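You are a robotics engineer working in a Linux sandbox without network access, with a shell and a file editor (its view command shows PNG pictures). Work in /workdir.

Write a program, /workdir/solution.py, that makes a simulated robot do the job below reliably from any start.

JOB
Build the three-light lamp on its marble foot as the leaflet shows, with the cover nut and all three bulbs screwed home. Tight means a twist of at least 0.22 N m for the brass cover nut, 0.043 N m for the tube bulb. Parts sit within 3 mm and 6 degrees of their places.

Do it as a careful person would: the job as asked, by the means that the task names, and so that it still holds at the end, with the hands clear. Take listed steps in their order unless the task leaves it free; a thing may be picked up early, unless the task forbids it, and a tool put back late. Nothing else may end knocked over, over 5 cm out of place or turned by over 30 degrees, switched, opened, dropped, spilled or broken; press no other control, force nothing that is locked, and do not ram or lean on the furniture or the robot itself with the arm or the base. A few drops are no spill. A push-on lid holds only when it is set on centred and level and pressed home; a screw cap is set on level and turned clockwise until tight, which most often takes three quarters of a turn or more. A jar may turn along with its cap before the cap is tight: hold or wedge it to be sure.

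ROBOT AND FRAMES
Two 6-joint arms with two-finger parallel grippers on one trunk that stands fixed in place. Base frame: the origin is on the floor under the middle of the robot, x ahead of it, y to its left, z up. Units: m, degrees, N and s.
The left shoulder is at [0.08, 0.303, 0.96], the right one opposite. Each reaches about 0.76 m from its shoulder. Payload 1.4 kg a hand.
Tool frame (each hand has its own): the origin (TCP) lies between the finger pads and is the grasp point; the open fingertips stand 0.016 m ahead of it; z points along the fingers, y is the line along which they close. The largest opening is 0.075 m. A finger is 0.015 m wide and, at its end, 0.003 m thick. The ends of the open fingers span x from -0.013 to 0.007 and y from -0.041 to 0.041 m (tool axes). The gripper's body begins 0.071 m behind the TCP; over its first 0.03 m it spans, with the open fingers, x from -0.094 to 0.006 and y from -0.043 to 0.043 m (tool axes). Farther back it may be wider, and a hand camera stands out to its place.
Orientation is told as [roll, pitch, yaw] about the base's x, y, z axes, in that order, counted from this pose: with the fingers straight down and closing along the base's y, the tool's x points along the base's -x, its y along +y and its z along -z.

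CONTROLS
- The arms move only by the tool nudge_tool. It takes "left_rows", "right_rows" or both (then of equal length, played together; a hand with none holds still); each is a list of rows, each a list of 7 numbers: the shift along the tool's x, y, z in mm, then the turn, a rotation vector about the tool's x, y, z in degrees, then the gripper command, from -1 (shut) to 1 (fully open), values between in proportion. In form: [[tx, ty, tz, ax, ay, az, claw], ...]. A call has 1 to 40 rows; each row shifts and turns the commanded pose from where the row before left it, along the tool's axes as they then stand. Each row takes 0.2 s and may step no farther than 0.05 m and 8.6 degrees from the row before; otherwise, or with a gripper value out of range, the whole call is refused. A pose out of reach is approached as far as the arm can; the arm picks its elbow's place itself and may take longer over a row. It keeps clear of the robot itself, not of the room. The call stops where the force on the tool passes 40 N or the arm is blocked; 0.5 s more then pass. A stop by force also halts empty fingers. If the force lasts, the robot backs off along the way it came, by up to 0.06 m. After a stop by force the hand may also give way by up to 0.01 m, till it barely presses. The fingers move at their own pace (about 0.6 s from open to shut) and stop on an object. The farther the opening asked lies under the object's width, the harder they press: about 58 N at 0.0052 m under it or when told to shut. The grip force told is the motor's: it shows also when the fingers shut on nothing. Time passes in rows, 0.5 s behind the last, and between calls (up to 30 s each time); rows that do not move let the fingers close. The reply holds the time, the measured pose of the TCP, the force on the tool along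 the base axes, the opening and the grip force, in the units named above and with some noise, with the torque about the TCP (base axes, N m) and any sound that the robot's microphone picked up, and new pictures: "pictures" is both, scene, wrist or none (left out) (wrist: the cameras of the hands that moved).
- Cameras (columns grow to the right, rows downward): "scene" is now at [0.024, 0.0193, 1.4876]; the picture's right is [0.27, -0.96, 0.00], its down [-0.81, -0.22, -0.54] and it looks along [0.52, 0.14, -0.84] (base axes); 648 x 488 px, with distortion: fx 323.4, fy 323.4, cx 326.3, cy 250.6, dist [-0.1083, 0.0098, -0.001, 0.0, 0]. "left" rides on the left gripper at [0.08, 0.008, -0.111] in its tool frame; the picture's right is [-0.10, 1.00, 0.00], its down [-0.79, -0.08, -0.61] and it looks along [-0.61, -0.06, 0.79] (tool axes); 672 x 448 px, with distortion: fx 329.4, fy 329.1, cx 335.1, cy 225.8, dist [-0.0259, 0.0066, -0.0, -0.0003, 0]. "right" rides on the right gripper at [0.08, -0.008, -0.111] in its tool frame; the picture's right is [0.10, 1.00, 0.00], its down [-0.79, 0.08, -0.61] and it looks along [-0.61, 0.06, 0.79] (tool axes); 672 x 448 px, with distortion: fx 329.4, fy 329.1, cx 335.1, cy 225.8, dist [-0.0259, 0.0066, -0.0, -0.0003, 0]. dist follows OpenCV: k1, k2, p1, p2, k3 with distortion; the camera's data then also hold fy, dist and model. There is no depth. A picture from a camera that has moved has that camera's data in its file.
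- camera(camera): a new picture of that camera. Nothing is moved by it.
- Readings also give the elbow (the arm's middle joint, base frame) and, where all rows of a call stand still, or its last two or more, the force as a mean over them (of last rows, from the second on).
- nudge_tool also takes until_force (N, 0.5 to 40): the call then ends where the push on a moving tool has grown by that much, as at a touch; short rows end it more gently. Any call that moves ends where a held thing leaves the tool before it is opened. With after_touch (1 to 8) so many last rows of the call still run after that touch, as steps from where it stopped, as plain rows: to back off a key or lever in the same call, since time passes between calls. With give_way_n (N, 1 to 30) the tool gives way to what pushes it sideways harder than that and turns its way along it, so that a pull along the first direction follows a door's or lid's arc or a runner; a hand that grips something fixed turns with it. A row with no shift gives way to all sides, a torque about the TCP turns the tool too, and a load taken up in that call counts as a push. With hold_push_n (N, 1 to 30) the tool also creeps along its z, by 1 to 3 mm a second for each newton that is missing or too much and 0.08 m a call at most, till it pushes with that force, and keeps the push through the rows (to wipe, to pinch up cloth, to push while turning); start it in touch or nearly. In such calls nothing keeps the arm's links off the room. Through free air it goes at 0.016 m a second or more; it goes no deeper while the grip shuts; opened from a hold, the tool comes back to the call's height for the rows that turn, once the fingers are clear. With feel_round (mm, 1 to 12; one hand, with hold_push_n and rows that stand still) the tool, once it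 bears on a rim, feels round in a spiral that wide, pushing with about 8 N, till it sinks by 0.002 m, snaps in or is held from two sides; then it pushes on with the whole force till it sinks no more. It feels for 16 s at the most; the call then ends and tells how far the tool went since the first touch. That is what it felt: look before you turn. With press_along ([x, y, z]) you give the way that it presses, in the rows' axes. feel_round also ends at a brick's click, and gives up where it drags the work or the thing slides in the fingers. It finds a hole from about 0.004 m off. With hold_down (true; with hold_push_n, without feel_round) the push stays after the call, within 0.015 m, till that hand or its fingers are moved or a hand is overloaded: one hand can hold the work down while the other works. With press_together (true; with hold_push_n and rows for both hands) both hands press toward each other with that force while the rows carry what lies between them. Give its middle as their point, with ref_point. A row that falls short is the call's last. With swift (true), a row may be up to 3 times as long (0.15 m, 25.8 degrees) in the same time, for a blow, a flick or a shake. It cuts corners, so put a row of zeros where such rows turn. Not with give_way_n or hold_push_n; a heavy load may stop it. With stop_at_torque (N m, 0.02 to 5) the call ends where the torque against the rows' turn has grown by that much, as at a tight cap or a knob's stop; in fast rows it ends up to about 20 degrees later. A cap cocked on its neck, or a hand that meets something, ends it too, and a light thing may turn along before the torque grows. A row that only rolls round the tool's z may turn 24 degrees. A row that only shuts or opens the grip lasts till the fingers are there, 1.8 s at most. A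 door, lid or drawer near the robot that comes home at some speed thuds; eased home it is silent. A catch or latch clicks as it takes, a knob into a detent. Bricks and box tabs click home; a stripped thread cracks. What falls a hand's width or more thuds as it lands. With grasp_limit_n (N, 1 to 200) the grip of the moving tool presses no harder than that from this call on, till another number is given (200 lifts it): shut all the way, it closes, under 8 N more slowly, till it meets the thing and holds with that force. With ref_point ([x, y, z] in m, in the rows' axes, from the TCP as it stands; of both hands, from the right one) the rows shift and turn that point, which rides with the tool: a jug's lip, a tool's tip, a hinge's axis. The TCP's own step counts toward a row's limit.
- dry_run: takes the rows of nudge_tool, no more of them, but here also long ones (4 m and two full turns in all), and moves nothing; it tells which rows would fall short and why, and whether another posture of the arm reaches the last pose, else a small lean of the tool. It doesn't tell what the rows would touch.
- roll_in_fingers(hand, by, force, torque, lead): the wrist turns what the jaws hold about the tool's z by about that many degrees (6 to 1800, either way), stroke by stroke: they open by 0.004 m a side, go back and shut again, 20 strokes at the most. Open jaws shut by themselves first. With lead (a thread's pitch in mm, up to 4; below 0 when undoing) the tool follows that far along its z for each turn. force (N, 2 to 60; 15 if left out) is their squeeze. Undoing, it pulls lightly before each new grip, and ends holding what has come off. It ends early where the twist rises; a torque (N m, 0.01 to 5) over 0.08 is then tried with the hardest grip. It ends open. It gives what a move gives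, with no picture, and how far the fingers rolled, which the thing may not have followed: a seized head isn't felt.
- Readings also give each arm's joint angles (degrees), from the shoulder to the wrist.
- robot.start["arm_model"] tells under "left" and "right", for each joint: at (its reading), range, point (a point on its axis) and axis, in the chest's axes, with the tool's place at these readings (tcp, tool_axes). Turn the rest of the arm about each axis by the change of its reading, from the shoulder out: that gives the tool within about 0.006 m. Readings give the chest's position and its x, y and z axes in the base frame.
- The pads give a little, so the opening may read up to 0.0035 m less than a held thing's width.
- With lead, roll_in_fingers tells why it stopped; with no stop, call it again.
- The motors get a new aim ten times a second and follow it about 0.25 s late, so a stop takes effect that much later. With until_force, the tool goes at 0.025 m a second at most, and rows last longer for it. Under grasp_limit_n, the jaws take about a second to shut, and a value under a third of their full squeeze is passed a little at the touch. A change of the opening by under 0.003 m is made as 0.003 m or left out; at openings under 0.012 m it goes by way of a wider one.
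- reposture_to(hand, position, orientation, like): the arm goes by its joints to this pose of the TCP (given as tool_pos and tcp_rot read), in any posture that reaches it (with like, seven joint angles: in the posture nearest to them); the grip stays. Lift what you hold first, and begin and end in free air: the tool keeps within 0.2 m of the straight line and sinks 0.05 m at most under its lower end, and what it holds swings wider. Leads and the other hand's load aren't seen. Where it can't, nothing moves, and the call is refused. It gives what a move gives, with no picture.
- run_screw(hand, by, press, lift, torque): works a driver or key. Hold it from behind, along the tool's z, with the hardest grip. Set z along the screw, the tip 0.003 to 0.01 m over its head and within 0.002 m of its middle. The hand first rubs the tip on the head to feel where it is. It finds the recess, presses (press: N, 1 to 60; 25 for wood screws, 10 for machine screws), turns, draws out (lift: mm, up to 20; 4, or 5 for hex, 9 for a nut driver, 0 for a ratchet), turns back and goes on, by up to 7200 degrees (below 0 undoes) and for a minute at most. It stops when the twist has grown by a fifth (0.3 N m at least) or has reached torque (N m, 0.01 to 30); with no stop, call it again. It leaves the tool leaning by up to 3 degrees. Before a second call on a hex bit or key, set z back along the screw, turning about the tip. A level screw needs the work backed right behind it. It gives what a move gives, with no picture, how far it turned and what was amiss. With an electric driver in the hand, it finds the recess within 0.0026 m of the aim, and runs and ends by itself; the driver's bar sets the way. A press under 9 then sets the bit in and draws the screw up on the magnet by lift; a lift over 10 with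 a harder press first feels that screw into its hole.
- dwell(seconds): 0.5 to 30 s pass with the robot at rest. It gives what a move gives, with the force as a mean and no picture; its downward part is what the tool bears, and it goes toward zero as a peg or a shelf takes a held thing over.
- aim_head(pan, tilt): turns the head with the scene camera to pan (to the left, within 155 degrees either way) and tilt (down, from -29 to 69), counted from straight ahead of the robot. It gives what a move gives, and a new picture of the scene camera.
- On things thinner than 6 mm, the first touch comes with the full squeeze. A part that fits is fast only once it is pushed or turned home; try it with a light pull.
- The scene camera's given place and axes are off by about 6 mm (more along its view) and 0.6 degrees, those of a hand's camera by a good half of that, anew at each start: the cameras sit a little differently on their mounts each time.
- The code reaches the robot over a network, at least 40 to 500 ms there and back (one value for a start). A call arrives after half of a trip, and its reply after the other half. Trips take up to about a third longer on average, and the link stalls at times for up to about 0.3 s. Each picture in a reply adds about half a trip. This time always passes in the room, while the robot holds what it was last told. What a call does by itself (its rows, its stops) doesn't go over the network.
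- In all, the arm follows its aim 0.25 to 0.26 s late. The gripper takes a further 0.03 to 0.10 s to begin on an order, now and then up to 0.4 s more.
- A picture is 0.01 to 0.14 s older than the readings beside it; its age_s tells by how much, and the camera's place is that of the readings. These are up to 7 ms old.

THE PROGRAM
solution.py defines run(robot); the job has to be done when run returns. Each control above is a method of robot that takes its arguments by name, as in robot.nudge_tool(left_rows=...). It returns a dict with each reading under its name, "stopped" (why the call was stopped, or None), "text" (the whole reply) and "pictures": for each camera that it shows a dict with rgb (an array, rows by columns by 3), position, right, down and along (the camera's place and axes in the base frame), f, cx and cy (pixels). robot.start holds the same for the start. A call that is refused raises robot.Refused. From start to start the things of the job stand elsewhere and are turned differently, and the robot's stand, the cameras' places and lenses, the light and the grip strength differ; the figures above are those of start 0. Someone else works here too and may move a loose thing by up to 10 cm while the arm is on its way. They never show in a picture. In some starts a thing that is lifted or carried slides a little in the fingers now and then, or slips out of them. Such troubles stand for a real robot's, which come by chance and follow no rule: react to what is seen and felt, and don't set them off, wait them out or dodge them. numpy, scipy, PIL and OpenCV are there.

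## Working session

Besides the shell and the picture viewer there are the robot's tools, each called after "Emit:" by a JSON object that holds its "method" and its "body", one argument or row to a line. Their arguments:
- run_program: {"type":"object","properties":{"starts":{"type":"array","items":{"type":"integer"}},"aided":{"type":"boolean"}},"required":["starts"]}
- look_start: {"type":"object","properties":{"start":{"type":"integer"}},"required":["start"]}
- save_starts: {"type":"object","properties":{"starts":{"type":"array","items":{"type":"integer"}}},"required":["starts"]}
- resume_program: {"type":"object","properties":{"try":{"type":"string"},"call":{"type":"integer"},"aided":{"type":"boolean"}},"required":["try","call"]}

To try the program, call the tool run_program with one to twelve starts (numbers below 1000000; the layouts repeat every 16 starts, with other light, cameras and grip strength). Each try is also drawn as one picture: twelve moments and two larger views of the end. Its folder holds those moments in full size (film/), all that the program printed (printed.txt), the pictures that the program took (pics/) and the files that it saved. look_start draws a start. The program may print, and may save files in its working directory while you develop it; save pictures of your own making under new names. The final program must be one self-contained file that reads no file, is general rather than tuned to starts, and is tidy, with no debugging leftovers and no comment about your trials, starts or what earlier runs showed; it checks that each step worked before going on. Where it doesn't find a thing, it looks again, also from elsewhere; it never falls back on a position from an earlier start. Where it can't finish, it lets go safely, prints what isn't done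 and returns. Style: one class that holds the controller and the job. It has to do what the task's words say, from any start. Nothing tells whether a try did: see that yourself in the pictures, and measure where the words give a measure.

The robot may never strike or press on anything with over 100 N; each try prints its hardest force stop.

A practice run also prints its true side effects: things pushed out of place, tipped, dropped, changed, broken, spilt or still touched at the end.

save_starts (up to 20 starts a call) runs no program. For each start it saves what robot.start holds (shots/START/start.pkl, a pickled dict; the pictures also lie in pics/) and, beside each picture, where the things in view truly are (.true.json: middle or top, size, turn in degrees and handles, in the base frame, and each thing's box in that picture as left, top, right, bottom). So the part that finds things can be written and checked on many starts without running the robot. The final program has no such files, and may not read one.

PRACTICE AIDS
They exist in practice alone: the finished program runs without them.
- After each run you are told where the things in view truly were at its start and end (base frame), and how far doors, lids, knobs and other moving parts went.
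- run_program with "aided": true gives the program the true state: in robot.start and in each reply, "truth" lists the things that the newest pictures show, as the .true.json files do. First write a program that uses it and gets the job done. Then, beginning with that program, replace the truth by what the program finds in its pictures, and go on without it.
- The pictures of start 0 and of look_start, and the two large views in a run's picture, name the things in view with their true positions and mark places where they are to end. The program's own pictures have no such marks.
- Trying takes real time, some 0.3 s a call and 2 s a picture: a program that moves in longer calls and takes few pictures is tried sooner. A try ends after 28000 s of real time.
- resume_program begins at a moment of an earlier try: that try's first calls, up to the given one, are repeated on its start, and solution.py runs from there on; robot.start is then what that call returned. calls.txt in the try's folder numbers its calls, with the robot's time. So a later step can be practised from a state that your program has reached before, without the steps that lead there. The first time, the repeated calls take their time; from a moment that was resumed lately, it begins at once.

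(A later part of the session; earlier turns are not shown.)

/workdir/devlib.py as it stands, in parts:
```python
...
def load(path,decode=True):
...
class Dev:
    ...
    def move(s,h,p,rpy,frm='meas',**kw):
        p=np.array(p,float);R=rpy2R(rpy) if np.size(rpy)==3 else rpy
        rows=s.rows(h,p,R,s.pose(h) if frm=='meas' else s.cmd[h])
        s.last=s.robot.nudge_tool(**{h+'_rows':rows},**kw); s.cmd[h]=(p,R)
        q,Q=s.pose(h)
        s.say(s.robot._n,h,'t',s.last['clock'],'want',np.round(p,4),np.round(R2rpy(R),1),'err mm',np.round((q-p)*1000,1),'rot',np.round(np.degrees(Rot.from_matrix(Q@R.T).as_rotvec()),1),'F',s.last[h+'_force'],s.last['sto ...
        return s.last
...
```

```bash
cd /workdir; cut -c1-150 runs/004_start0/dev.txt | sed 's/right t//; s/  */ /g'
```

```text
1 2.9 want [ 0.42 -0.05 0.92] [0. 0. 0.] err mm [ 0.6 -0.9 0.8] rot [ 0.3 -0.2 -0.2] F [-3.2, -2.4, -1.4] None
2 3.7 raw [1. 0. 0. 0. 0. 0.] moved [-0. 0.3 -0.3] [ 0. -0.1 -0. ] pos [ 0.4206 -0.0506 0.9211] F [-1.2, -1.2, 0.0] w 0.075 0.0 None
3 4.6 raw [1. 0. 0. 0. 0. 0.] moved [ 0.9 -0. 1.2] [0.1 0.2 0. ] pos [ 0.4197 -0.0506 0.9199] F [0.1, -0.1, 0.3] w 0.075 0.2 None
4 5.4 raw [1. 0. 0. 0. 0. 0.] moved [ 1.9 -0.3 1.9] [0.2 0.4 0. ] pos [ 0.4178 -0.0509 0.918 ] F [0.9, 1.0, 0.0] w 0.075 0.0 None
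5 6.3 raw [1. 0. 0. 0. 0. 0.] moved [ 0.8 -0.6 0.4] [ 0.1 0.1 -0. ] pos [ 0.417 -0.0515 0.9176] F [0.8, 0.4, 0.2] w 0.075 0.1 None
6 7.1 raw [1. 0. 0. 0. 0. 0.] moved [ 1.7 0.4 -0.5] [ 0. -0. -0.1] pos [ 0.4153 -0.0511 0.9181] F [1.3, 0.9, 0.5] w 0.075 0.1 None
7 8.0 raw [1. 0. 0. 0. 0. 0.] moved [ 0.3 -0.1 0.4] [0. 0. 0.] pos [ 0.415 -0.0512 0.9177] F [0.3, -0.4, 0.1] w 0.075 0.1 None
8 8.8 raw [-1. 0. 0. 0. 0. 0.] moved [-0. -0.6 0. ] [0.1 0.1 0.1] pos [ 0.415 -0.0518 0.9177] F [-2.6, -1.8, -1.1] w 0.075 0.0 None
9 9.7 raw [-1. 0. 0. 0. 0. 0.] moved [-1.5 1.4 -2.4] [-0.3 -0.5 -0.1] pos [ 0.4165 -0.0504 0.9201] F [-0.5, -0.4, 0.1] w 0.075 0.1 None
10 10.6 raw [-1. 0. 0. 0. 0. 0.] moved [-0.9 0.1 -1.3] [-0.1 -0.1 0.1] pos [ 0.4174 -0.0503 0.9214] F [-1.3, -1.1, -1.1] w 0.075 0.1 N
11 11.4 raw [-1. 0. 0. 0. 0. 0.] moved [-1.3 0.5 -0.4] [-0.1 -0.1 -0. ] pos [ 0.4187 -0.0498 0.9218] F [-1.2, -0.4, 0.5] w 0.075 0.1 No
12 12.3 raw [-1. 0. 0. 0. 0. 0.] moved [-0.7 -0.9 0.6] [ 0.1 -0. 0.1] pos [ 0.4194 -0.0507 0.9212] F [-3.5, -1.4, -0.6] w 0.075 0.0 N
13 13.2 raw [-1. 0. 0. 0. 0. 0.] moved [-1. 0.7 -0.4] [-0.1 0. -0.1] pos [ 0.4204 -0.05 0.9216] F [-0.5, -0.2, -0.4] w 0.075 0.0 N
14 14.1 raw [0. 1. 0. 0. 0. 0.] moved [ 0.6 1.6 -0.4] [-0. 0. -0.1] pos [ 0.4198 -0.0484 0.922 ] F [-3.5, -1.0, -0.6] w 0.075 0.2 None
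15 15.0 raw [0. 1. 0. 0. 0. 0.] moved [-0.5 0. 0.1] [0. 0. 0.] pos [ 0.4203 -0.0484 0.9219] F [-0.9, -0.6, -0.9] w 0.075 0.1 None
16 15.9 raw [0. 1. 0. 0. 0. 0.] moved [-0.2 0.7 0.3] [0. 0. 0.] pos [ 0.4205 -0.0477 0.9216] F [-0.5, -0.1, -0.2] w 0.075 0.0 None
17 16.7 raw [0. 1. 0. 0. 0. 0.] moved [-0.3 0.3 0.3] [0. 0. 0.] pos [ 0.4208 -0.0474 0.9213] F [-1.5, -0.9, -0.5] w 0.075 0.1 None
18 17.6 raw [0. 1. 0. 0. 0. 0.] moved [ 0.1 1.5 -0.3] [0. 0. 0.] pos [ 0.4207 -0.0459 0.9216] F [-1.9, -2.3, -1.5] w 0.075 0.1 None
19 18.4 raw [0. 1. 0. 0. 0. 0.] moved [-0.1 1.4 -0.3] [0. 0. 0.] pos [ 0.4208 -0.0445 0.9219] F [-1.5, -1.2, 0.2] w 0.075 0.1 None
20 19.3 raw [ 0. -1. 0. 0. 0. 0.] moved [ 0.1 -0.4 1.5] [0.1 0.1 0. ] pos [ 0.4207 -0.0449 0.9204] F [0.3, 0.8, -0.2] w 0.075 0.0 None
21 20.1 raw [ 0. -1. 0. 0. 0. 0.] moved [ 0.3 -0.7 0.8] [0.1 0.2 0.1] pos [ 0.4204 -0.0456 0.9196] F [2.4, 2.0, 0.6] w 0.075 0.1 None
22 21.0 raw [ 0. -1. 0. 0. 0. 0.] moved [ 0.2 -0.9 1.1] [0.1 0.1 0. ] pos [ 0.4202 -0.0465 0.9185] F [0.6, 0.4, 0.1] w 0.075 0.0 None
23 21.9 raw [ 0. -1. 0. 0. 0. 0.] moved [ 0.2 -1.8 0.7] [ 0.1 0.1 -0. ] pos [ 0.42 -0.0483 0.9178] F [3.9, 2.4, 1.3] w 0.075 0.1 None
24 22.7 raw [ 0. -1. 0. 0. 0. 0.] moved [ 0.2 -0. 0.1] [-0. 0.1 -0. ] pos [ 0.4198 -0.0483 0.9177] F [1.8, 1.5, 0.3] w 0.075 0.0 None
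25 23.6 raw [ 0. -1. 0. 0. 0. 0.] moved [ 0.2 -0.5 0.4] [0. 0. 0.] pos [ 0.4196 -0.0488 0.9173] F [0.1, 0.9, 0.0] w 0.075 0.1 None
26 24.5 raw [0. 0. 1. 0. 0. 0.] moved [ 1.2 -0.6 0.8] [ 0.1 0.1 -0.1] pos [ 0.4184 -0.0494 0.9165] F [-2.2, -2.0, -1.0] w 0.075 0.0 None
27 25.3 raw [0. 0. 1. 0. 0. 0.] moved [-1.3 0.4 -0.4] [-0.2 -0.3 0.1] pos [ 0.4197 -0.049 0.9169] F [-0.3, 0.6, 0.0] w 0.075 0.0 None
28 26.2 raw [0. 0. 1. 0. 0. 0.] moved [-0.3 0.5 0.6] [-0. -0.1 0. ] pos [ 0.42 -0.0485 0.9163] F [-0.5, 1.3, -0.2] w 0.075 0.0 None
29 27.0 raw [0. 0. 1. 0. 0. 0.] moved [ 1.1 -0. 2.3] [ 0.1 0.2 -0.2] pos [ 0.4189 -0.0485 0.914 ] F [-1.2, -0.7, -0.1] w 0.075 0.1 None
30 27.9 raw [0. 0. 1. 0. 0. 0.] moved [-0.6 -0.8 0.7] [-0. 0. 0.2] pos [ 0.4195 -0.0493 0.9133] F [0.9, 0.1, 1.0] w 0.075 0.1 None
31 28.8 raw [0. 0. 1. 0. 0. 0.] moved [0.4 0.6 0.7] [-0.1 -0.1 -0.1] pos [ 0.4191 -0.0487 0.9126] F [3.0, 2.4, 0.1] w 0.075 0.2 None
32 29.6 raw [ 0. 0. -1. 0. 0. 0.] moved [ 0.3 -1. 0.2] [0.1 0.2 0.1] pos [ 0.4188 -0.0497 0.9124] F [-0.2, 0.0, -0.3] w 0.075 0.0 None
33 30.5 raw [ 0. 0. -1. 0. 0. 0.] moved [-1.4 0.5 -3.1] [-0.2 -0.3 0. ] pos [ 0.4202 -0.0492 0.9155] F [-0.6, -0.3, -0.1] w 0.075 0.0 N
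34 31.3 raw [ 0. 0. -1. 0. 0. 0.] moved [-0.1 -0.3 -0.5] [-0. -0.1 -0. ] pos [ 0.4203 -0.0495 0.916 ] F [2.7, 2.1, 0.4] w 0.075 0.1 None
35 32.4 raw [ 0. 0. -1. 0. 0. 0.] moved [ 0.9 -0. -0.3] [0.1 0.1 0. ] pos [ 0.4194 -0.0495 0.9163] F [0.0, 0.1, 0.4] w 0.075 0.1 None
36 33.2 raw [ 0. 0. -1. 0. 0. 0.] moved [-1.1 0.7 -3.6] [-0.2 -0.3 -0. ] pos [ 0.4205 -0.0488 0.9199] F [-1.5, -0.5, -0.5] w 0.075 0.1 N
37 34.1 raw [ 0. 0. -1. 0. 0. 0.] moved [ 0.2 -0.8 0.2] [0.1 0.2 0. ] pos [ 0.4203 -0.0496 0.9197] F [-3.0, -1.5, -1.2] w 0.075 0.1 None
38 35.0 raw [0. 0. 0. 0.5 0. 0. ] moved [ 0.4 -0.5 -0.8] [ 0.3 -0.2 -0.1] pos [ 0.4199 -0.0501 0.9205] F [-1.7, -0.6, 0.2] w 0.075 0.1 No
39 35.9 raw [0. 0. 0. 0.5 0. 0. ] moved [-0.5 0.2 -1. ] [ 0.6 -0. -0.2] pos [ 0.4204 -0.0499 0.9215] F [-2.7, -3.2, -0.6] w 0.075 0.1 N
40 36.8 raw [0. 0. 0. 0.5 0. 0. ] moved [-0.6 0.1 -0.2] [0.3 0.2 0.1] pos [ 0.421 -0.0498 0.9217] F [-0.3, -0.3, -0.8] w 0.075 0.0 None
41 37.6 raw [0. 0. 0. 0.5 0. 0. ] moved [ 0.1 -1. 1.6] [ 0.8 0.2 -0.1] pos [ 0.4209 -0.0508 0.9201] F [-0.9, -0.7, -0.2] w 0.075 0.0 N
42 38.5 raw [0. 0. 0. 0.5 0. 0. ] moved [-0. -0.1 0.4] [ 0.2 -0.1 0. ] pos [ 0.4209 -0.0509 0.9197] F [1.2, -0.4, 0.4] w 0.075 0.0 Non
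43 39.5 raw [0. 0. 0. 0.5 0. 0. ] moved [-0.1 0.2 -0.1] [ 0.4 -0.3 -0.1] pos [ 0.421 -0.0507 0.9198] F [-3.1, -3.1, -1.1] w 0.075 0.0 N
44 40.3 raw [ 0. 0. 0. -0.5 0. 0. ] moved [-0.9 0.4 -0.6] [-0.1 -0.2 0. ] pos [ 0.4219 -0.0503 0.9204] F [-0.5, -0.1, -1.1] w 0.075
45 41.2 raw [ 0. 0. 0. -0.5 0. 0. ] moved [-0.1 1. 1. ] [-0.5 0.3 0.1] pos [ 0.422 -0.0493 0.9194] F [4.2, 2.3, 0.6] w 0.075 0.
46 42.0 raw [ 0. 0. 0. -0.5 0. 0. ] moved [ 1. -0.8 1.9] [-0.1 0.4 -0. ] pos [ 0.421 -0.0502 0.9175] F [0.8, 1.1, 0.0] w 0.075 0.
47 42.9 raw [ 0. 0. 0. -0.5 0. 0. ] moved [ 0.8 -0.1 -0.3] [-0.2 -0.1 0.1] pos [ 0.4202 -0.0503 0.9178] F [1.4, 0.6, -0.8] w 0.075 0
48 43.7 raw [ 0. 0. 0. -0.5 0. 0. ] moved [-0. 0.4 0.4] [-0.7 -0. -0.1] pos [ 0.4202 -0.0499 0.9174] F [2.6, 1.7, 0.8] w 0.075 0.
49 44.6 raw [ 0. 0. 0. -0.5 0. 0. ] moved [ 0.6 0.1 -0.6] [-0.3 -0.1 0.1] pos [ 0.4196 -0.0498 0.918 ] F [2.4, 1.8, 1.1] w 0.075 0.
50 45.5 raw [0. 0. 0. 0. 0.5 0. ] moved [-0.5 0.1 -2.8] [-0.4 0.2 -0. ] pos [ 0.4201 -0.0497 0.9208] F [-4.0, -1.9, -0.9] w 0.075 0.0 N
51 46.6 raw [0. 0. 0. 0. 0.5 0. ] moved [-0.1 -0.1 1.9] [-0.2 0.7 -0. ] pos [ 0.4202 -0.0498 0.9189] F [3.8, 2.5, 0.5] w 0.075 0.0 None
52 47.5 raw [0. 0. 0. 0. 0.5 0. ] moved [ 0.6 -0.4 -1.8] [ 0.1 0.1 -0.1] pos [ 0.4196 -0.0502 0.9207] F [-0.2, -0.5, -0.6] w 0.075 0.1 N
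53 48.3 raw [0. 0. 0. 0. 0.5 0. ] moved [-2.1 0.7 0.2] [-0.5 0.3 0.1] pos [ 0.4217 -0.0495 0.9205] F [-1.3, -1.5, 0.1] w 0.075 0.0 No
54 49.2 raw [0. 0. 0. 0. 0.5 0. ] moved [0.1 0.2 0.2] [0. 0.1 0. ] pos [ 0.4216 -0.0493 0.9203] F [-0.5, -0.7, -1.7] w 0.075 0.1 None
55 50.0 raw [0. 0. 0. 0. 0.5 0. ] moved [ 0. 0. -0.1] [0. 0. 0.] pos [ 0.4216 -0.0493 0.9204] F [-1.2, -0.9, -0.6] w 0.075 0.0 None
56 50.9 raw [ 0. 0. 0. 0. -0.5 0. ] moved [ 1.9 -1.1 3. ] [0.3 0.4 0.1] pos [ 0.4196 -0.0504 0.9174] F [1.2, 0.5, -0.5] w 0.075 0.0 
57 51.8 raw [ 0. 0. 0. 0. -0.5 0. ] moved [ 0.5 -0.6 0.7] [ 0. -0.1 -0.1] pos [ 0.4191 -0.051 0.9167] F [2.1, 0.4, -0.1] w 0.075 0
58 52.8 raw [ 0. 0. 0. 0. -0.5 0. ] moved [-0.6 -0.4 -0.9] [-0.2 -0.6 0.1] pos [ 0.4197 -0.0514 0.9176] F [3.5, 2.7, 1.0] w 0.075 0.
59 53.7 raw [ 0. 0. 0. 0. -0.5 0. ] moved [-0. 0.4 0.7] [ 0.4 -0.5 -0.2] pos [ 0.4197 -0.051 0.9169] F [0.9, 0.6, 0.3] w 0.075 0.
60 54.5 raw [ 0. 0. 0. 0. -0.5 0. ] moved [ 0.1 -0.5 -0.6] [-0.3 -0.6 -0. ] pos [ 0.4196 -0.0515 0.9175] F [2.0, -0.4, -0.1] w 0.075 
61 55.4 raw [ 0. 0. 0. 0. -0.5 0. ] moved [ 0.1 -1.4 0.1] [ 0.3 -0.5 0.1] pos [ 0.4195 -0.0529 0.9174] F [-1.4, -0.9, -0.3] w 0.075
62 56.3 raw [0. 0. 0. 0. 0. 0.5] moved [-0. 1.4 -1.9] [-0.1 -0.2 0.4] pos [ 0.4195 -0.0515 0.9193] F [-1.0, -0.1, -1.0] w 0.075 0.2 N
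63 57.1 raw [0. 0. 0. 0. 0. 0.5] moved [ 0. 0.4 -0.1] [ 0. -0. 0.4] pos [ 0.4195 -0.0511 0.9194] F [0.2, 0.0, -0.8] w 0.075 0.1 Non
64 58.0 raw [0. 0. 0. 0. 0. 0.5] moved [-1.2 -0.6 -0.1] [-0.1 -0.1 0.6] pos [ 0.4207 -0.0517 0.9195] F [2.7, 1.0, 0.6] w 0.075 0.0 None
65 58.8 raw [0. 0. 0. 0. 0. 0.5] moved [1.4 0.9 1.6] [0.2 0.3 0.4] pos [ 0.4193 -0.0508 0.9179] F [-3.3, -1.8, -1.0] w 0.075 0.0 None
66 59.7 raw [0. 0. 0. 0. 0. 0.5] moved [ 0. 0.3 -1. ] [-0.1 -0.1 0.3] pos [ 0.4193 -0.0505 0.9189] F [1.8, -0.4, 0.4] w 0.075 0.2 Non
67 60.5 raw [0. 0. 0. 0. 0. 0.5] moved [ 0.2 -0.8 0.3] [0. 0. 1.] pos [ 0.4191 -0.0513 0.9186] F [-0.7, 0.4, 0.4] w 0.075 0.0 None
68 61.4 raw [ 0. 0. 0. 0. 0. -0.5] moved [-0.5 1. -1.4] [-0.1 -0.3 -0.6] pos [ 0.4196 -0.0503 0.92 ] F [0.6, 0.5, 1.0] w 0.075 0.
69 62.2 raw [ 0. 0. 0. 0. 0. -0.5] moved [ 0.4 -1. 2.8] [ 0.1 0.2 -0.4] pos [ 0.4192 -0.0513 0.9172] F [0.8, 1.1, 0.3] w 0.075 0.
70 63.1 raw [ 0. 0. 0. 0. 0. -0.5] moved [ 0.2 -0.2 -1.7] [-0. 0.1 -0.3] pos [ 0.419 -0.0515 0.9189] F [-1.0, 0.5, -0.1] w 0.075 
71 64.0 raw [ 0. 0. 0. 0. 0. -0.5] moved [-1.4 1. -1.6] [-0.2 -0.4 -0.8] pos [ 0.4204 -0.0505 0.9205] F [3.8, 1.8, 0.5] w 0.075 0.
72 64.8 raw [ 0. 0. 0. 0. 0. -0.5] moved [ 0.8 -0.9 2.5] [ 0.2 0.2 -0.2] pos [ 0.4196 -0.0514 0.918 ] F [0.5, 1.1, 0.3] w 0.075 0.
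73 65.8 raw [ 0. 0. 0. 0. 0. -0.5] moved [-0.8 1. -1.3] [-0.2 -0.2 -0.5] pos [ 0.4204 -0.0504 0.9193] F [3.4, 2.4, 0.9] w 0.075 0.
74 67.5 raw [10 0 0 0 0 0] moved [10.8 -1.7 2.7] [ 0.3 0.5 -0.2] pos [ 0.4096 -0.052 0.9164] F [0.8, 0.1, 0.5] w 0.075 0.2 None
75 69.1 raw [-10 0 0 0 0 0] moved [-8.8 1.9 -3.8] [-0.4 -0.7 -0. ] pos [ 0.4184 -0.0501 0.9203] F [-0.5, -0.9, -0.3] w 0.075 0.0 N
76 70.8 raw [10 0 0 0 0 0] moved [ 8.6 -1.9 3. ] [0.4 0.7 0. ] pos [ 0.4099 -0.052 0.9171] F [1.6, 0.9, 0.5] w 0.075 0.0 None
77 72.5 raw [-10 0 0 0 0 0] moved [-9.1 2.3 -3.3] [-0.4 -0.7 -0. ] pos [ 0.419 -0.0497 0.9205] F [-1.3, -1.4, -0.5] w 0.075 0.0 N
78 74.1 raw [ 0 10 0 0 0 0] moved [-1.6 7.8 -0.5] [0. 0. 0.] pos [ 0.4206 -0.0419 0.9211] F [-1.1, -0.1, -0.3] w 0.075 0.1 None
79 75.8 raw [ 0 -10 0 0 0 0] moved [ 2.4 -7.8 4.8] [0.4 0.7 0. ] pos [ 0.4183 -0.0497 0.9162] F [1.2, 1.7, -0.3] w 0.075 0.1 None
80 77.5 raw [ 0 10 0 0 0 0] moved [-2.2 8. -4.5] [-0.4 -0.6 -0. ] pos [ 0.4205 -0.0417 0.9207] F [-2.2, -1.7, -0.3] w 0.075 0.0 None
81 79.1 raw [ 0 -10 0 0 0 0] moved [ 2.1 -8.3 4.6] [0.4 0.6 0. ] pos [ 0.4185 -0.05 0.916 ] F [1.4, 0.0, 0.5] w 0.075 0.1 None
82 80.8 raw [ 0 0 10 0 0 0] moved [-0.4 -0.2 8.3] [ 0. -0.1 0. ] pos [ 0.419 -0.0502 0.9077] F [0.6, 0.4, 0.1] w 0.075 0.1 None
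83 82.5 raw [ 0 0 -10 0 0 0] moved [-0.1 0.1 -9.7] [-0.2 -0.3 -0. ] pos [ 0.419 -0.0501 0.9174] F [-0.7, 0.0, -0.4] w 0.075 0.1 No
84 84.1 raw [ 0 0 10 0 0 0] moved [ 0.8 -0.9 9.9] [0.2 0.3 0. ] pos [ 0.4183 -0.051 0.9075] F [0.3, 0.6, 0.2] w 0.075 0.1 None
85 85.8 raw [ 0 0 -10 0 0 0] moved [ -0.4 0.6 -10.3] [-0.2 -0.3 -0. ] pos [ 0.4186 -0.0504 0.9178] F [-2.6, -2.1, -1.3] w 0.075 0.
86 87.0 raw [ 0 0 0 0 0 60] moved [-0.5 -0.1 0.8] [ 0.4 0.2 59.9] pos [ 0.4191 -0.0505 0.917 ] F [1.1, 1.4, 0.7] w 0.075 0.1 None
87 88.3 raw [0 0 0 0 0 0] moved [-0.3 0.2 0. ] [0. 0. 0.] pos [ 0.4194 -0.0507 0.917 ] F [0.3, -0.1, 0.1] w 0.075 0.1 None
88 89.5 raw [ 0 0 0 0 0 -60] moved [-2.3 0.1 -3.4] [ -0.9 -0.2 -59.6] pos [ 0.4206 -0.0527 0.9204] F [-0.9, 0.7, -0.6] w 0.075 0.1
89 90.9 raw [0 0 0 0 0 0] moved [0.4 0.9 0.2] [-0. 0. -0.1] pos [ 0.4202 -0.0518 0.9202] F [-0.8, -1.0, 0.3] w 0.075 0.0 None
```

```bash
cd /workdir; cat > solution.py <<'EOF'
import sys, os
sys.path.insert(0,'/workdir')
from devlib import *
def run(robot):
    d=Dev(robot)
    def m(h,p,rpy,pic='wrist'): d.move(h,p,rpy,frm='cmd',pictures=pic)
    def close(h,xy,top,views):
        for yaw,pitch,back,up in views:
            c,s=np.cos(np.radians(yaw)),np.sin(np.radians(yaw))
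            m(h,[xy[0]+back*c,xy[1]+back*s,top+up],[0,pitch,yaw])
    m('left',[0.3,0.5,1.0],[0,0,0],'none')
    R='right'
    m(R,[0.33,-0.22,0.9],[0,0,0],'none')
    close(R,(0.319,-0.221),0.798,[(0,0,0.03,0.03),(0,-30,0.04,0.045),(60,-30,0.04,0.045)])
    m(R,[0.33,-0.05,0.9],[0,0,0],'none')
    close(R,(0.304,-0.052),0.782,[(0,0,0.03,0.03),(0,-30,0.04,0.03)])
    m(R,[0.36,0.088,0.9],[0,0,40],'none')
    close(R,(0.356,0.088),0.761,[(40,0,0.03,0.025),(40,20,0.0,0.03),(40,-25,0.03,0.035),(0,-25,0.03,0.035)])
    m(R,[0.41,-0.098,0.9],[0,0,40],'none')
    close(R,(0.411,-0.098),0.82,[(0,0,0.03,0.025),(-39,-35,0.04,0.025),(-39,0,0.03,0.025),(51,-30,0.04,0.025),(51,20,0.0,0.025)])
    m(R,[0.5,-0.2,0.9],[0,0,0],'none')
    close(R,(0.52,-0.2),0.76,[(0,0,0.01,0.04),(0,20,0.0,0.05)])
    close(R,(0.42,-0.235),0.76,[(0,0,0.03,0.03),(40,10,0.02,0.03)])
    m(R,[0.4,0.0,0.95],[0,0,40],'none')
    close(R,(0.459,0.216),0.858,[(50,0,0.0,0.03),(50,0,0.03,0.03),(50,-30,0.03,0.025),(20,0,0.0,0.03),(80,0,0.0,0.03),(110,0,0.0,0.03),(50,0,0.0,0.1)])
    m(R,[0.3,-0.3,1.0],[0,0,0],'none')
    L='left'
    close(L,(0.459,0.216),0.858,[(-20,0,0.0,0.1),(-20,0,0.0,0.03),(20,0,0.0,0.03),(-60,0,0.0,0.03),(-100,0,0.0,0.03)])
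    m(L,[0.3,0.33,0.92],[0,0,0],'none')
    close(L,(0.291,0.326),0.79,[(0,0,0.03,0.025),(0,-35,0.04,0.02),(0,-50,0.04,0.01),(0,20,0.0,0.03)])
    close(L,(0.379,0.349),0.751,[(0,0,0.02,0.07),(0,20,0.0,0.06)])
    m(L,[0.34,0.5,0.92],[0,0,0],'none')
    close(L,(0.338,0.5),0.751,[(0,0,0.03,0.03),(0,-30,0.04,0.035)])
    m(L,[0.32,0.6,0.92],[0,0,0],'none')
    close(L,(0.32,0.6),0.81,[(0,0,0.03,0.03),(0,30,-0.01,0.03),(0,-30,0.03,0.03)])
    m(L,[0.25,0.6,1.05],[0,0,60],'both')
EOF
```

```text
(no output)
```

Emit:
{"method": "run_program", "body": {
  "starts": [0],
  "aided": true
}}

```text
start 0: the program ran to its end; ended at 108 s after 53 calls; force stops 0; side effects: none; picture: runs/005_start0/film.png
truly, at the start (base frame, m): marble lamp foot middle [0.459, 0.216, 0.799], turned 2.0 degrees; turned red column middle [0.319, -0.221, 0.769], turned 145.0 degrees; brass arm hub middle [0.356, 0.088, 0.751], turned 32.0 degrees; black lamp arm middle [0.411, -0.098, 0.78], turned -129.0 degrees; brass drip cup middle [0.338, 0.5, 0.745], turned -7.0 degrees; cream candle sleeve middle [0.291, 0.326, 0.765], turned -117.0 degrees; indigo candle shade middle [0.32, 0.6, 0.775], turned -90.0 degrees; black lamp arm middle [0.506, 0.033, 0.78], turned -4.0 degrees; brass drip cup middle [0.379, 0.349, 0.745], turned 33.0 degrees; cream candle sleeve middle [0.317, 0.73, 0.765], turned -89.0 degrees; indigo candle shade middle [0.472, 0.597, 0.775], turned -110.0 degrees; black lamp arm middle [0.239, 0.117, 0.78], turned -114.0 degrees; brass drip cup middle [0.497, 0.362, 0.745], turned -64.0 degrees; cream candle sleeve middle [0.328, 0.245, 0.765], turned 114.0 degrees; indigo candle shade middle [0.476, 0.466, 0.775], turned -92.0 degrees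; brass cover nut middle [0.304, -0.052, 0.761], turned 99.0 degrees
truly, at the end (base frame, m): marble lamp foot middle [0.459, 0.216, 0.799], turned 2.0 degrees; turned red column middle [0.319, -0.221, 0.769], turned 145.0 degrees; brass arm hub middle [0.356, 0.088, 0.751], turned 32.0 degrees; black lamp arm middle [0.41, -0.099, 0.78], turned -124.0 degrees; brass drip cup middle [0.338, 0.5, 0.745], turned -7.0 degrees; cream candle sleeve middle [0.291, 0.326, 0.765], turned -117.0 degrees; indigo candle shade middle [0.32, 0.6, 0.775], turned -90.0 degrees; black lamp arm middle [0.506, 0.033, 0.78], turned -4.0 degrees; brass drip cup middle [0.379, 0.349, 0.745], turned 33.0 degrees; cream candle sleeve middle [0.317, 0.73, 0.765], turned -89.0 degrees; indigo candle shade middle [0.472, 0.597, 0.775], turned -110.0 degrees; black lamp arm middle [0.239, 0.117, 0.78], turned -114.0 degrees; brass drip cup middle [0.497, 0.362, 0.745], turned -64.0 degrees; cream candle sleeve middle [0.328, 0.245, 0.765], turned 114.0 degrees; indigo candle shade middle [0.476, 0.466, 0.775], turned -92.0 degrees; brass cover nut middle [0.304, -0.052, 0.761], turned 99.0 degrees
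```

```bash
cd /workdir; cat > mont.py <<'EOF'
import sys,cv2,numpy as np
from devlib import load
def montage(ims,cols=3,scale=1.0,out='tmp/a.png'):
    ims=[cv2.resize(i,None,fx=scale,fy=scale,interpolation=cv2.INTER_AREA if scale<1 else cv2.INTER_CUBIC) for i in ims]
    H=max(i.shape[0] for i in ims);W=max(i.shape[1] for i in ims)
    ims=[cv2.copyMakeBorder(i,0,H-i.shape[0],0,W-i.shape[1],0) for i in ims]
    while len(ims)%cols: ims.append(np.zeros_like(ims[0]))
    cv2.imwrite(out,np.vstack([np.hstack(ims[i:i+cols]) for i in range(0,len(ims),cols)]))
def tag(im,t):
    im=np.ascontiguousarray(im).copy(); cv2.putText(im,str(t),(3,16),0,0.55,(0,255,255),2); return im
if __name__=='__main__':
    L=load(sys.argv[1]+'/log.pkl'); a,b=int(sys.argv[2]),int(sys.argv[3]); cols=int(sys.argv[4]); sc=float(sys.argv[5])
    crop=[int(v) for v in sys.argv[6].split(',')] if len(sys.argv)>6 else None
    ims=[]
    for e in L:
        if a<=e['n']<=b:
            for c,p in (e['r'].get('pictures') or {}).items():
                im=p['rgb'][:,:,::-1]
                if crop and c!='scene': im=im[crop[1]:crop[3],crop[0]:crop[2]]
                elif crop: continue
                ims.append(tag(im if c=='scene' else im[::-1,::-1],f"{e['n']}{c[0]}"))
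    montage(ims,cols,sc)
EOF
awk '{print}' runs/005_start0/dev.txt | sed 's/  */ /g; s/want.*err/err/' | cut -c1-110 | awk 'NR%3==0'; python3 mont.py runs/005_start0 1 19 4 1 150,0,520,300
```

```text
3 right t 4.8 err mm [1.6 1.2 1.1] rot [ 0.1 -0.2 0. ] F [-0.2, 0.9, 0.9] None
6 right t 11.8 err mm [ 0.4 -1.4 1.2] rot [ 0.1 -0.1 -0.3] F [-1.2, -0.5, -0.6] None
9 right t 17.2 err mm [ -0.7 -17.2 -12.9] rot [ 1.5 -3.6 -4.9] F [-2.4, -2.4, -1.0] None
12 right t 21.7 err mm [20.8 -8.3 11.5] rot [ 13.3 -18.4 -4.6] F [0.5, 0.8, -0.6] None
15 right t 27.9 err mm [ -8.8 -18.8 -18.1] rot [ 13.5 -19.1 -4.3] F [0.6, -1.0, 1.2] None
18 right t 36.0 err mm [ -5.3 -19.5 -12.7] rot [ 13.2 -19.1 -4.8] F [0.8, -0.2, 1.0] None
21 right t 42.3 err mm [ -1.9 -15.5 -10.1] rot [ 13.8 -19.2 -4.4] F [-2.6, -0.1, 0.5] None
24 right t 47.1 err mm [ 23.9 -0.8 -31.6] rot [ 14.4 -22.6 -4.7] F [3.3, -0.2, 5.3] None
27 right t 52.6 err mm [ -59.6 -138. 52.6] rot [ 14.1 -18.6 -7.9] F [-0.1, -1.0, -0.7] None
30 right t 59.2 err mm [ -60. -134.6 41.1] rot [ 14. -18.6 -8.2] F [2.7, 3.6, 1.0] None
33 right t 66.7 err mm [-53.7 78.8 -90.9] rot [ 10.5 -20.7 11.8] F [1.2, 0.9, 1.0] None
36 left t 72.9 err mm [-1. -1.7 -1.7] rot [ 0.2 0.4 -0.6] F [-2.0, 0.4, -0.7] None
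39 left t 82.0 err mm [ 0.7 -1.3 -0.2] rot [ 0.1 -0. -0.5] F [1.3, 0.3, 0.4] None
42 left t 86.9 err mm [ 1.3 -0.6 1.3] rot [-0. -0.2 -0.3] F [-0.3, 0.7, 1.0] None
45 left t 92.5 err mm [-0.3 0.4 0.7] rot [-0.2 -0.3 0.1] F [-0.7, 0.4, 0.8] None
48 left t 98.1 err mm [ 0. -0.2 -1.6] rot [-0.1 0.2 0.1] F [0.8, 1.4, 0.1] None
51 left t 103.1 err mm [2.5 0.7 0.6] rot [-0.1 -2.8 0.1] F [-0.8, -1.2, 0.0] None
```

View /workdir/tmp/a.png

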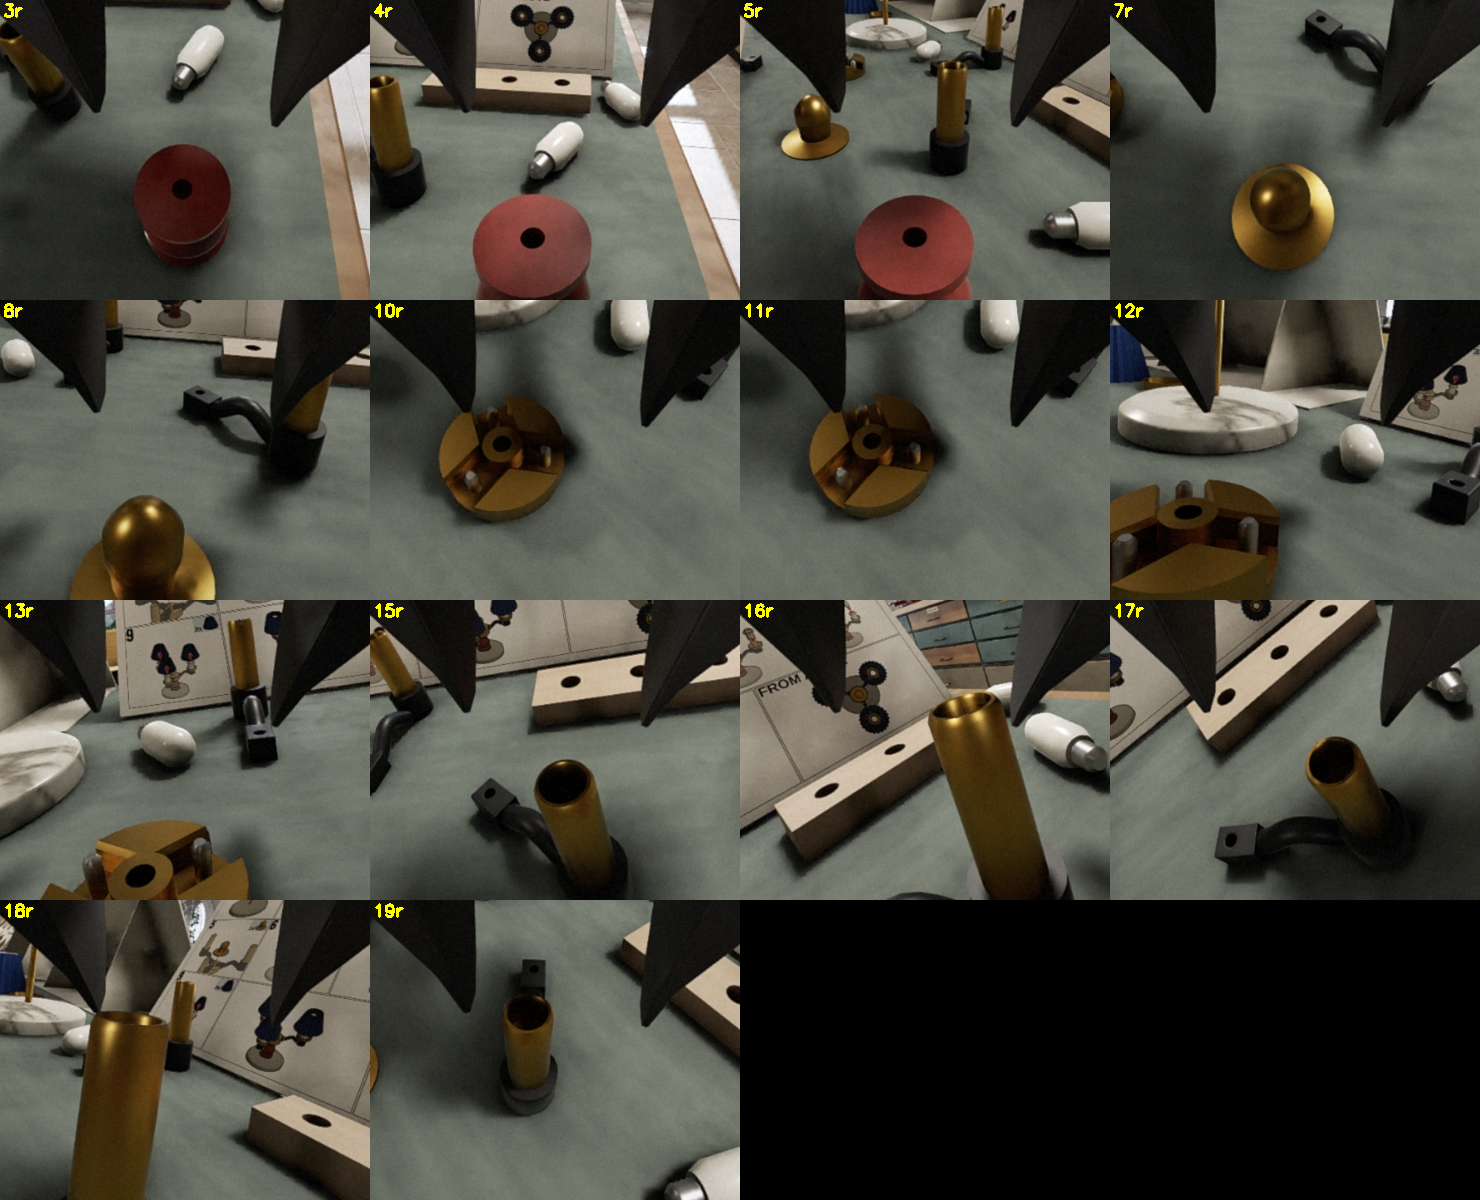

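```bash
cd /workdir; python3 -c "
from devlib import *
L=load('runs/005_start0/log.pkl',False)
base=set(L[0]['r'])
for e in L[1:]:
    r=e['r']; ex={k:v for k,v in r.items() if k not in base and 'allow' not in k}
    h='left' if 'left_rows' in e['kw'] else 'right'
    if ex or e['n'] in (9,11,24,26,27,33,51): print(e['n'],ex,r[h+'_tool_pos'],r[h+'_tcp_rot'],r[h+'_joint angles'])
print(np.diff([e['wall'] for e in L]).round(1))
print(L[11]['r']['text'])
"; python3 mont.py runs/005_start0 20 52 6 0.75 120,0,552,300
```

```text
9 {'right hand out of reach, approached as far as the arm can': 'row 8 (row 8: joint 4 at its end (1 is at the shoulder); short by 0.021 m and 6.0 degrees)'} [0.3593, 0.0708, 0.8871] [-1.0, -3.8, 35.1] [50.4, 65.1, 0.0, 25.3, 86.3, 92.0, 15.3]
10 {'right hand out of reach, approached as far as the arm can': "row 4 (row 4: the arm can't take that pose from this posture; short by 0.02 m and 0.0 degrees)"} [0.3787, 0.0873, 0.795] [-1.1, -3.7, 35.3] [50.0, 79.8, 0.0, 16.9, 80.0, 92.0, 14.6]
11 {'right hand out of reach, approached as far as the arm can': "row 1 (row 1: the arm can't take that pose from this posture; short by 0.009 m and 6.0 degrees)"} [0.3776, 0.0858, 0.795] [-1.1, -3.2, 35.3] [49.9, 80.1, 0.0, 16.3, 80.7, 91.9, 14.6]
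24 {} [0.4592, -0.2229, 0.7584] [-2.4, -16.7, 35.4] [11.6, 39.0, 0.0, 105.2, 19.5, 85.6, -22.8]
26 {'right hand out of reach, approached as far as the arm can': "row 6 (row 6: the arm can't take that pose from this posture; short by 0.023 m and 1.0 degrees)"} [0.4182, 0.1009, 0.9393] [-3.8, -22.8, 42.8] [49.7, 62.1, 0.0, 19.8, 76.0, 96.4, 6.4]
27 {'right hand out of reach, approached as far as the arm can': "row 1 (row 1: the arm can't take that pose from this posture; short by 0.031 m and 0.0 degrees)"} [0.4187, 0.101, 0.9406] [-3.8, -23.0, 42.8] [49.7, 62.0, 0.0, 19.6, 76.0, 96.4, 6.4]
33 {'right hand out of reach, approached as far as the arm can': "row 12 (row 12: the arm would meet the robot's body; short by 0.015 m and 1.0 degrees)"} [0.2463, -0.2212, 0.9091] [8.7, -21.6, 10.3] [16.4, -26.1, 0.0, 141.4, 42.4, 83.6, 5.7]
51 {} [0.3125, 0.6007, 0.8406] [-0.1, 27.2, 0.1] [-39.3, 62.6, 0.0, 51.2, 87.9, 106.7, -35.9]
53 {'left hand out of reach, approached as far as the arm can': 'row 9 (row 9: joint 4 at its end (1 is at the shoulder); short by 0.004 m and 1.0 degrees)'} [0.2558, 0.5978, 1.0234] [-3.6, -5.2, 53.3] [-57.9, 26.4, 0.0, 61.3, 87.5, 86.0, -4.6]
[0.9 0.8 1.2 1.5 1.9 1.4 1.4 1.5 1.2 1.5 0.9 1.8 1.6 1.3 1.5 2.  1.8 2.3
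 1.7 1.2 1.3 1.3 1.3 1.8 1.8 1.8 0.9 1.4 1.7 2.1 1.6 1.8 1.5 2.1 1.3 1.5
 2.  1.5 1.8 1.4 1.4 1.3 1.8 1.3 1.1 1.  1.5 1.3 0.9 1.3 1.5 1.8 2.4]
clock: 19.6
left_tool_pos: [0.2992, 0.4998, 1.0005]
left_tcp_rot: [0.4, 0.1, 0.1]
left_force: [-0.6, -0.2, -0.5]
left_moment: [0.02, -0.03, -0.02]
left_gripper_width: 0.075
left_grasp_force: 0.0
left_joint angles: [-35.0, 16.6, 0.0, 80.9, 82.4, 90.4, -34.9]
left_elbow: [0.138, 0.3549, 1.2128]
right_tool_pos: [0.3776, 0.0858, 0.795]
right_tcp_rot: [-1.1, -3.2, 35.3]
right_force: [-0.6, -0.5, 0.9]
right_moment: [0.02, -0.04, -0.02]
right_gripper_width: 0.075
right_grasp_force: 0.0
right_joint angles: [49.9, 80.1, 0.0, 16.3, 80.7, 91.9, 14.6]
right_elbow: [0.24, -0.086, 1.005]
right hand out of reach, approached as far as the arm can: row 1 (row 1: the arm can't take that pose from this posture; short by 0.009 m and 6.0 degrees)
right joints allow a turn about the tool's z of: [100.0, -10.0]
chest position: [0.0, 0.0001, 0.96]
chest axes: [[1.0, 0.0, 0.0], [0.0, 1.0, 0.0], [0.0, 0.0, 1.0]]
head pan, tilt: [15.4, 57.5]
```

View /workdir/tmp/a.png

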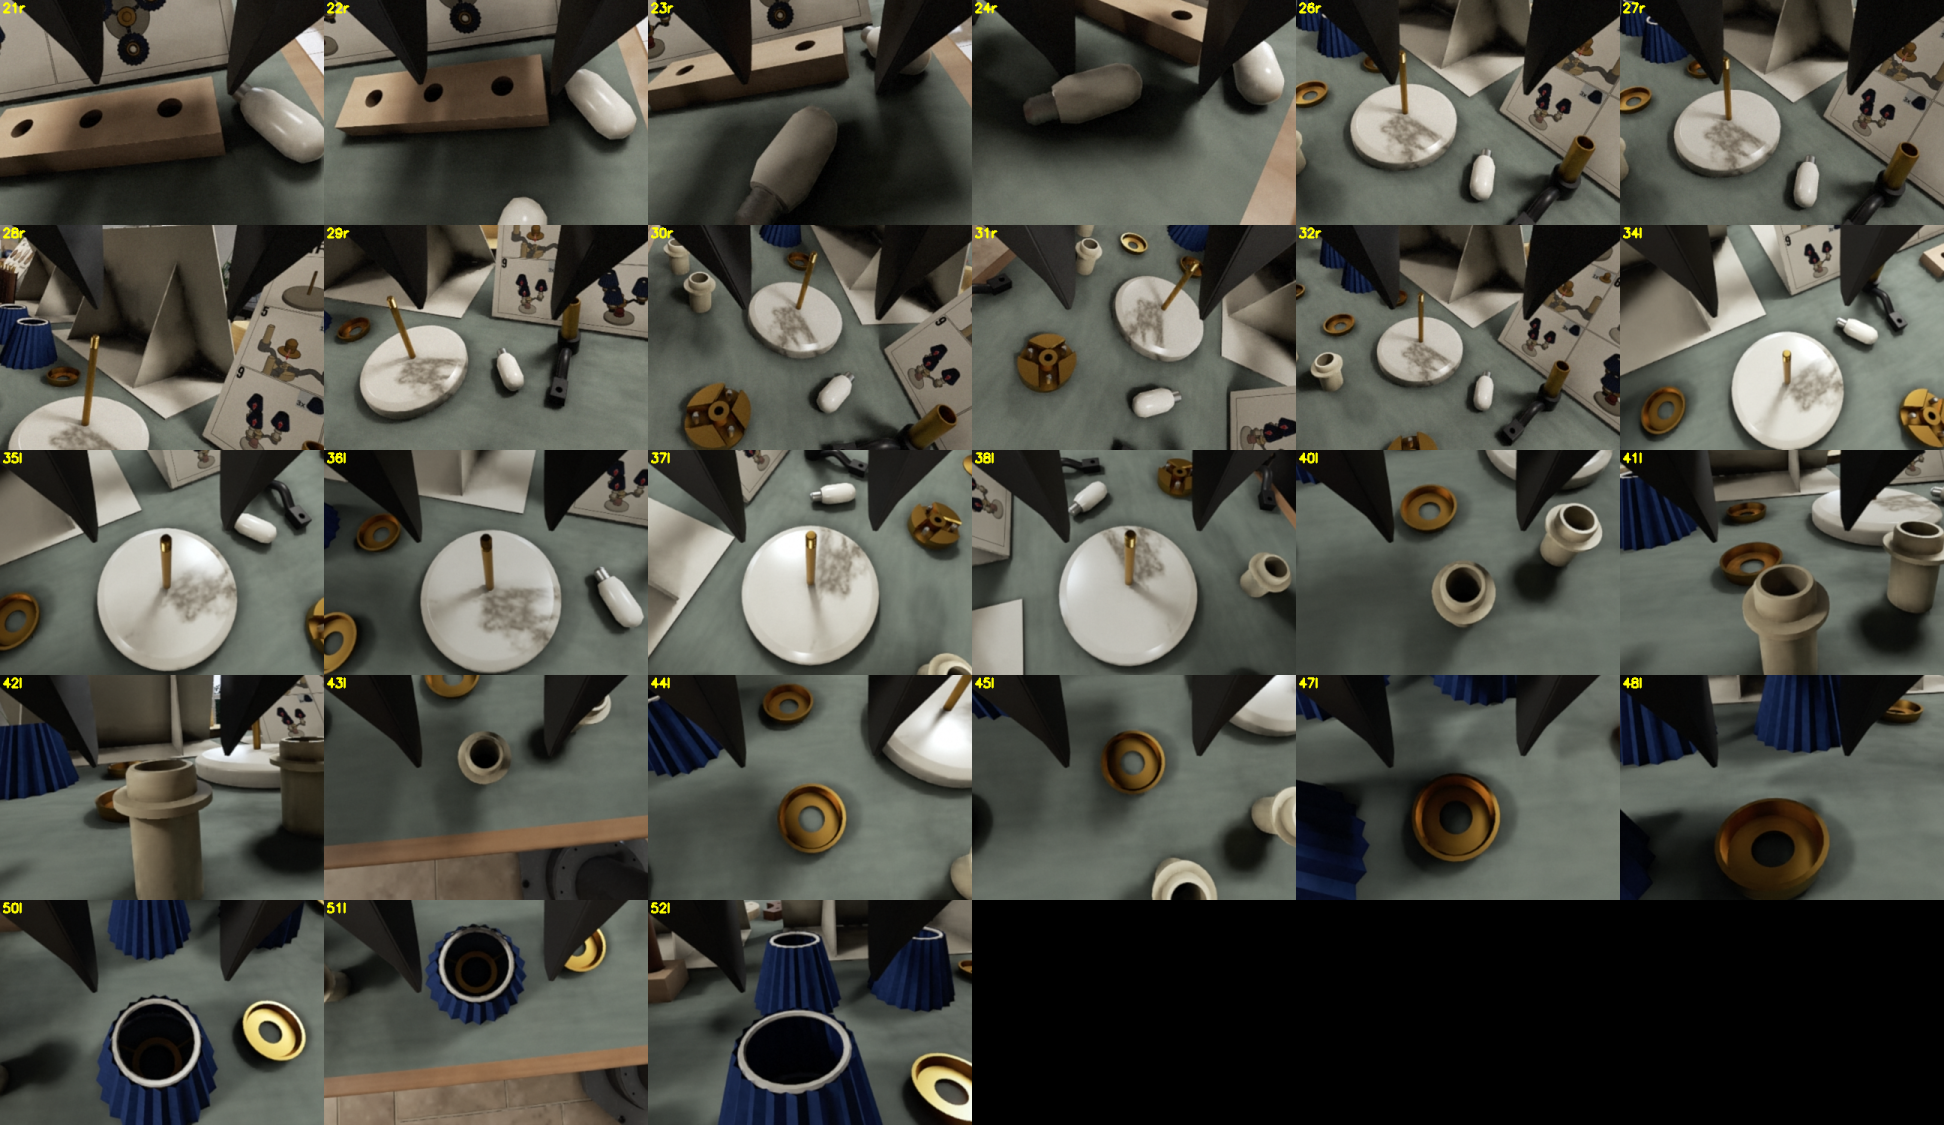

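```bash
cd /workdir
cat > kin0.py <<'EOF'
import pickle,numpy as np
from devlib import *
for s in (0,1,5):
  d=pickle.load(open(f'shots/{s}/start.pkl','rb'))
  for h in ('left','right'):
    m=d['arm_model'][h]; idx=[0,1,3,4,5,6]
    P=np.array(m['point'])[idx];A=np.array(m['axis'])[idx];q=np.radians(m['at'])[idx]
    tcp=np.array(m['tcp']);T=np.array(m['tool_axes']).T
    # undo to zero config
    for j in range(6):
        R=Rot.from_rotvec(-A[j]/np.linalg.norm(A[j])*q[j]).as_matrix()
        P[j+1:]=(P[j+1:]-P[j])@R.T+P[j];A[j+1:]=A[j+1:]@R.T;tcp=R@(tcp-P[j])+P[j];T=R@T
    np.set_printoptions(precision=4,suppress=True,linewidth=150)
    print(s,h,'\nP',P.tolist().__repr__()[:0],P.ravel(),'\nA',A.round(2).ravel(),'\n',tcp,T.round(3).ravel())
EOF
python3 kin0.py
```

```text
0 left 
P  [ 0.06    0.3    -0.0409  0.08    0.2999  0.      0.0799  0.3     0.264   0.0199  0.3     0.509  -0.0196  0.3     0.583   0.0198  0.2647  0.583 ] 
A [ 0.  0. -1.  0.  1.  0.  0.  1. -0.  0.  1.  0. -1.  0. -0.  0.  1. -0.] 
 [0.0639 0.1337 0.583 ] [ 1.  0. -0. -0.  0. -1. -0.  1.  0.]
0 right 
P  [ 0.06   -0.3    -0.0409  0.08   -0.3     0.      0.08   -0.2999  0.264   0.02   -0.3     0.509  -0.0194 -0.3     0.583   0.02   -0.2648  0.583 ] 
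A [ 0.  0.  1. -0.  1.  0. -0.  1.  0. -0.  1. -0.  1.  0.  0. -0.  1. -0.] 
 [ 0.0641 -0.1337  0.583 ] [ 1.  0. -0.  0. -0.  1.  0. -1. -0.]
1 left 
P  [ 0.06    0.3    -0.0409  0.08    0.3    -0.      0.08    0.3     0.264   0.02    0.2999  0.5091 -0.0195  0.3     0.583   0.02    0.2648  0.5831] 
A [ 0.  0. -1. -0.  1.  0. -0.  1. -0. -0.  1. -0. -1. -0. -0. -0.  1.  0.] 
 [0.0641 0.1338 0.5831] [ 1.  0.  0.  0. -0. -1. -0.  1. -0.]
1 right 
P  [ 0.06   -0.3    -0.0409  0.08   -0.3     0.      0.08   -0.3     0.264   0.0201 -0.3     0.5091 -0.0194 -0.3     0.583   0.0201 -0.2647  0.583 ] 
A [ 0.  0.  1.  0.  1.  0.  0.  1. -0.  0.  1. -0.  1. -0.  0.  0.  1.  0.] 
 [ 0.0641 -0.1336  0.583 ] [ 1.  0.  0. -0.  0.  1.  0. -1.  0.]
5 left 
P  [ 0.06    0.3    -0.0409  0.08    0.2999  0.      0.08    0.2999  0.264   0.02    0.3     0.509  -0.0195  0.3     0.5831  0.0199  0.2647  0.5831] 
A [ 0.  0. -1.  0.  1.  0.  0.  1. -0.  0.  1. -0. -1.  0.  0.  0.  1. -0.] 
 [0.0639 0.1337 0.5831] [ 1.  0. -0. -0.  0. -1. -0.  1.  0.]
5 right 
P  [ 0.06   -0.3    -0.0409  0.08   -0.3    -0.      0.0799 -0.3     0.264   0.0199 -0.3     0.5091 -0.0196 -0.3     0.5831  0.02   -0.2647  0.583 ] 
A [ 0.  0.  1.  0.  1.  0.  0.  1.  0.  0.  1.  0.  1. -0.  0.  0.  1. -0.] 
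 [ 0.0639 -0.1337  0.583 ] [ 1.  0.  0. -0. -0.  1.  0. -1. -0.]
```

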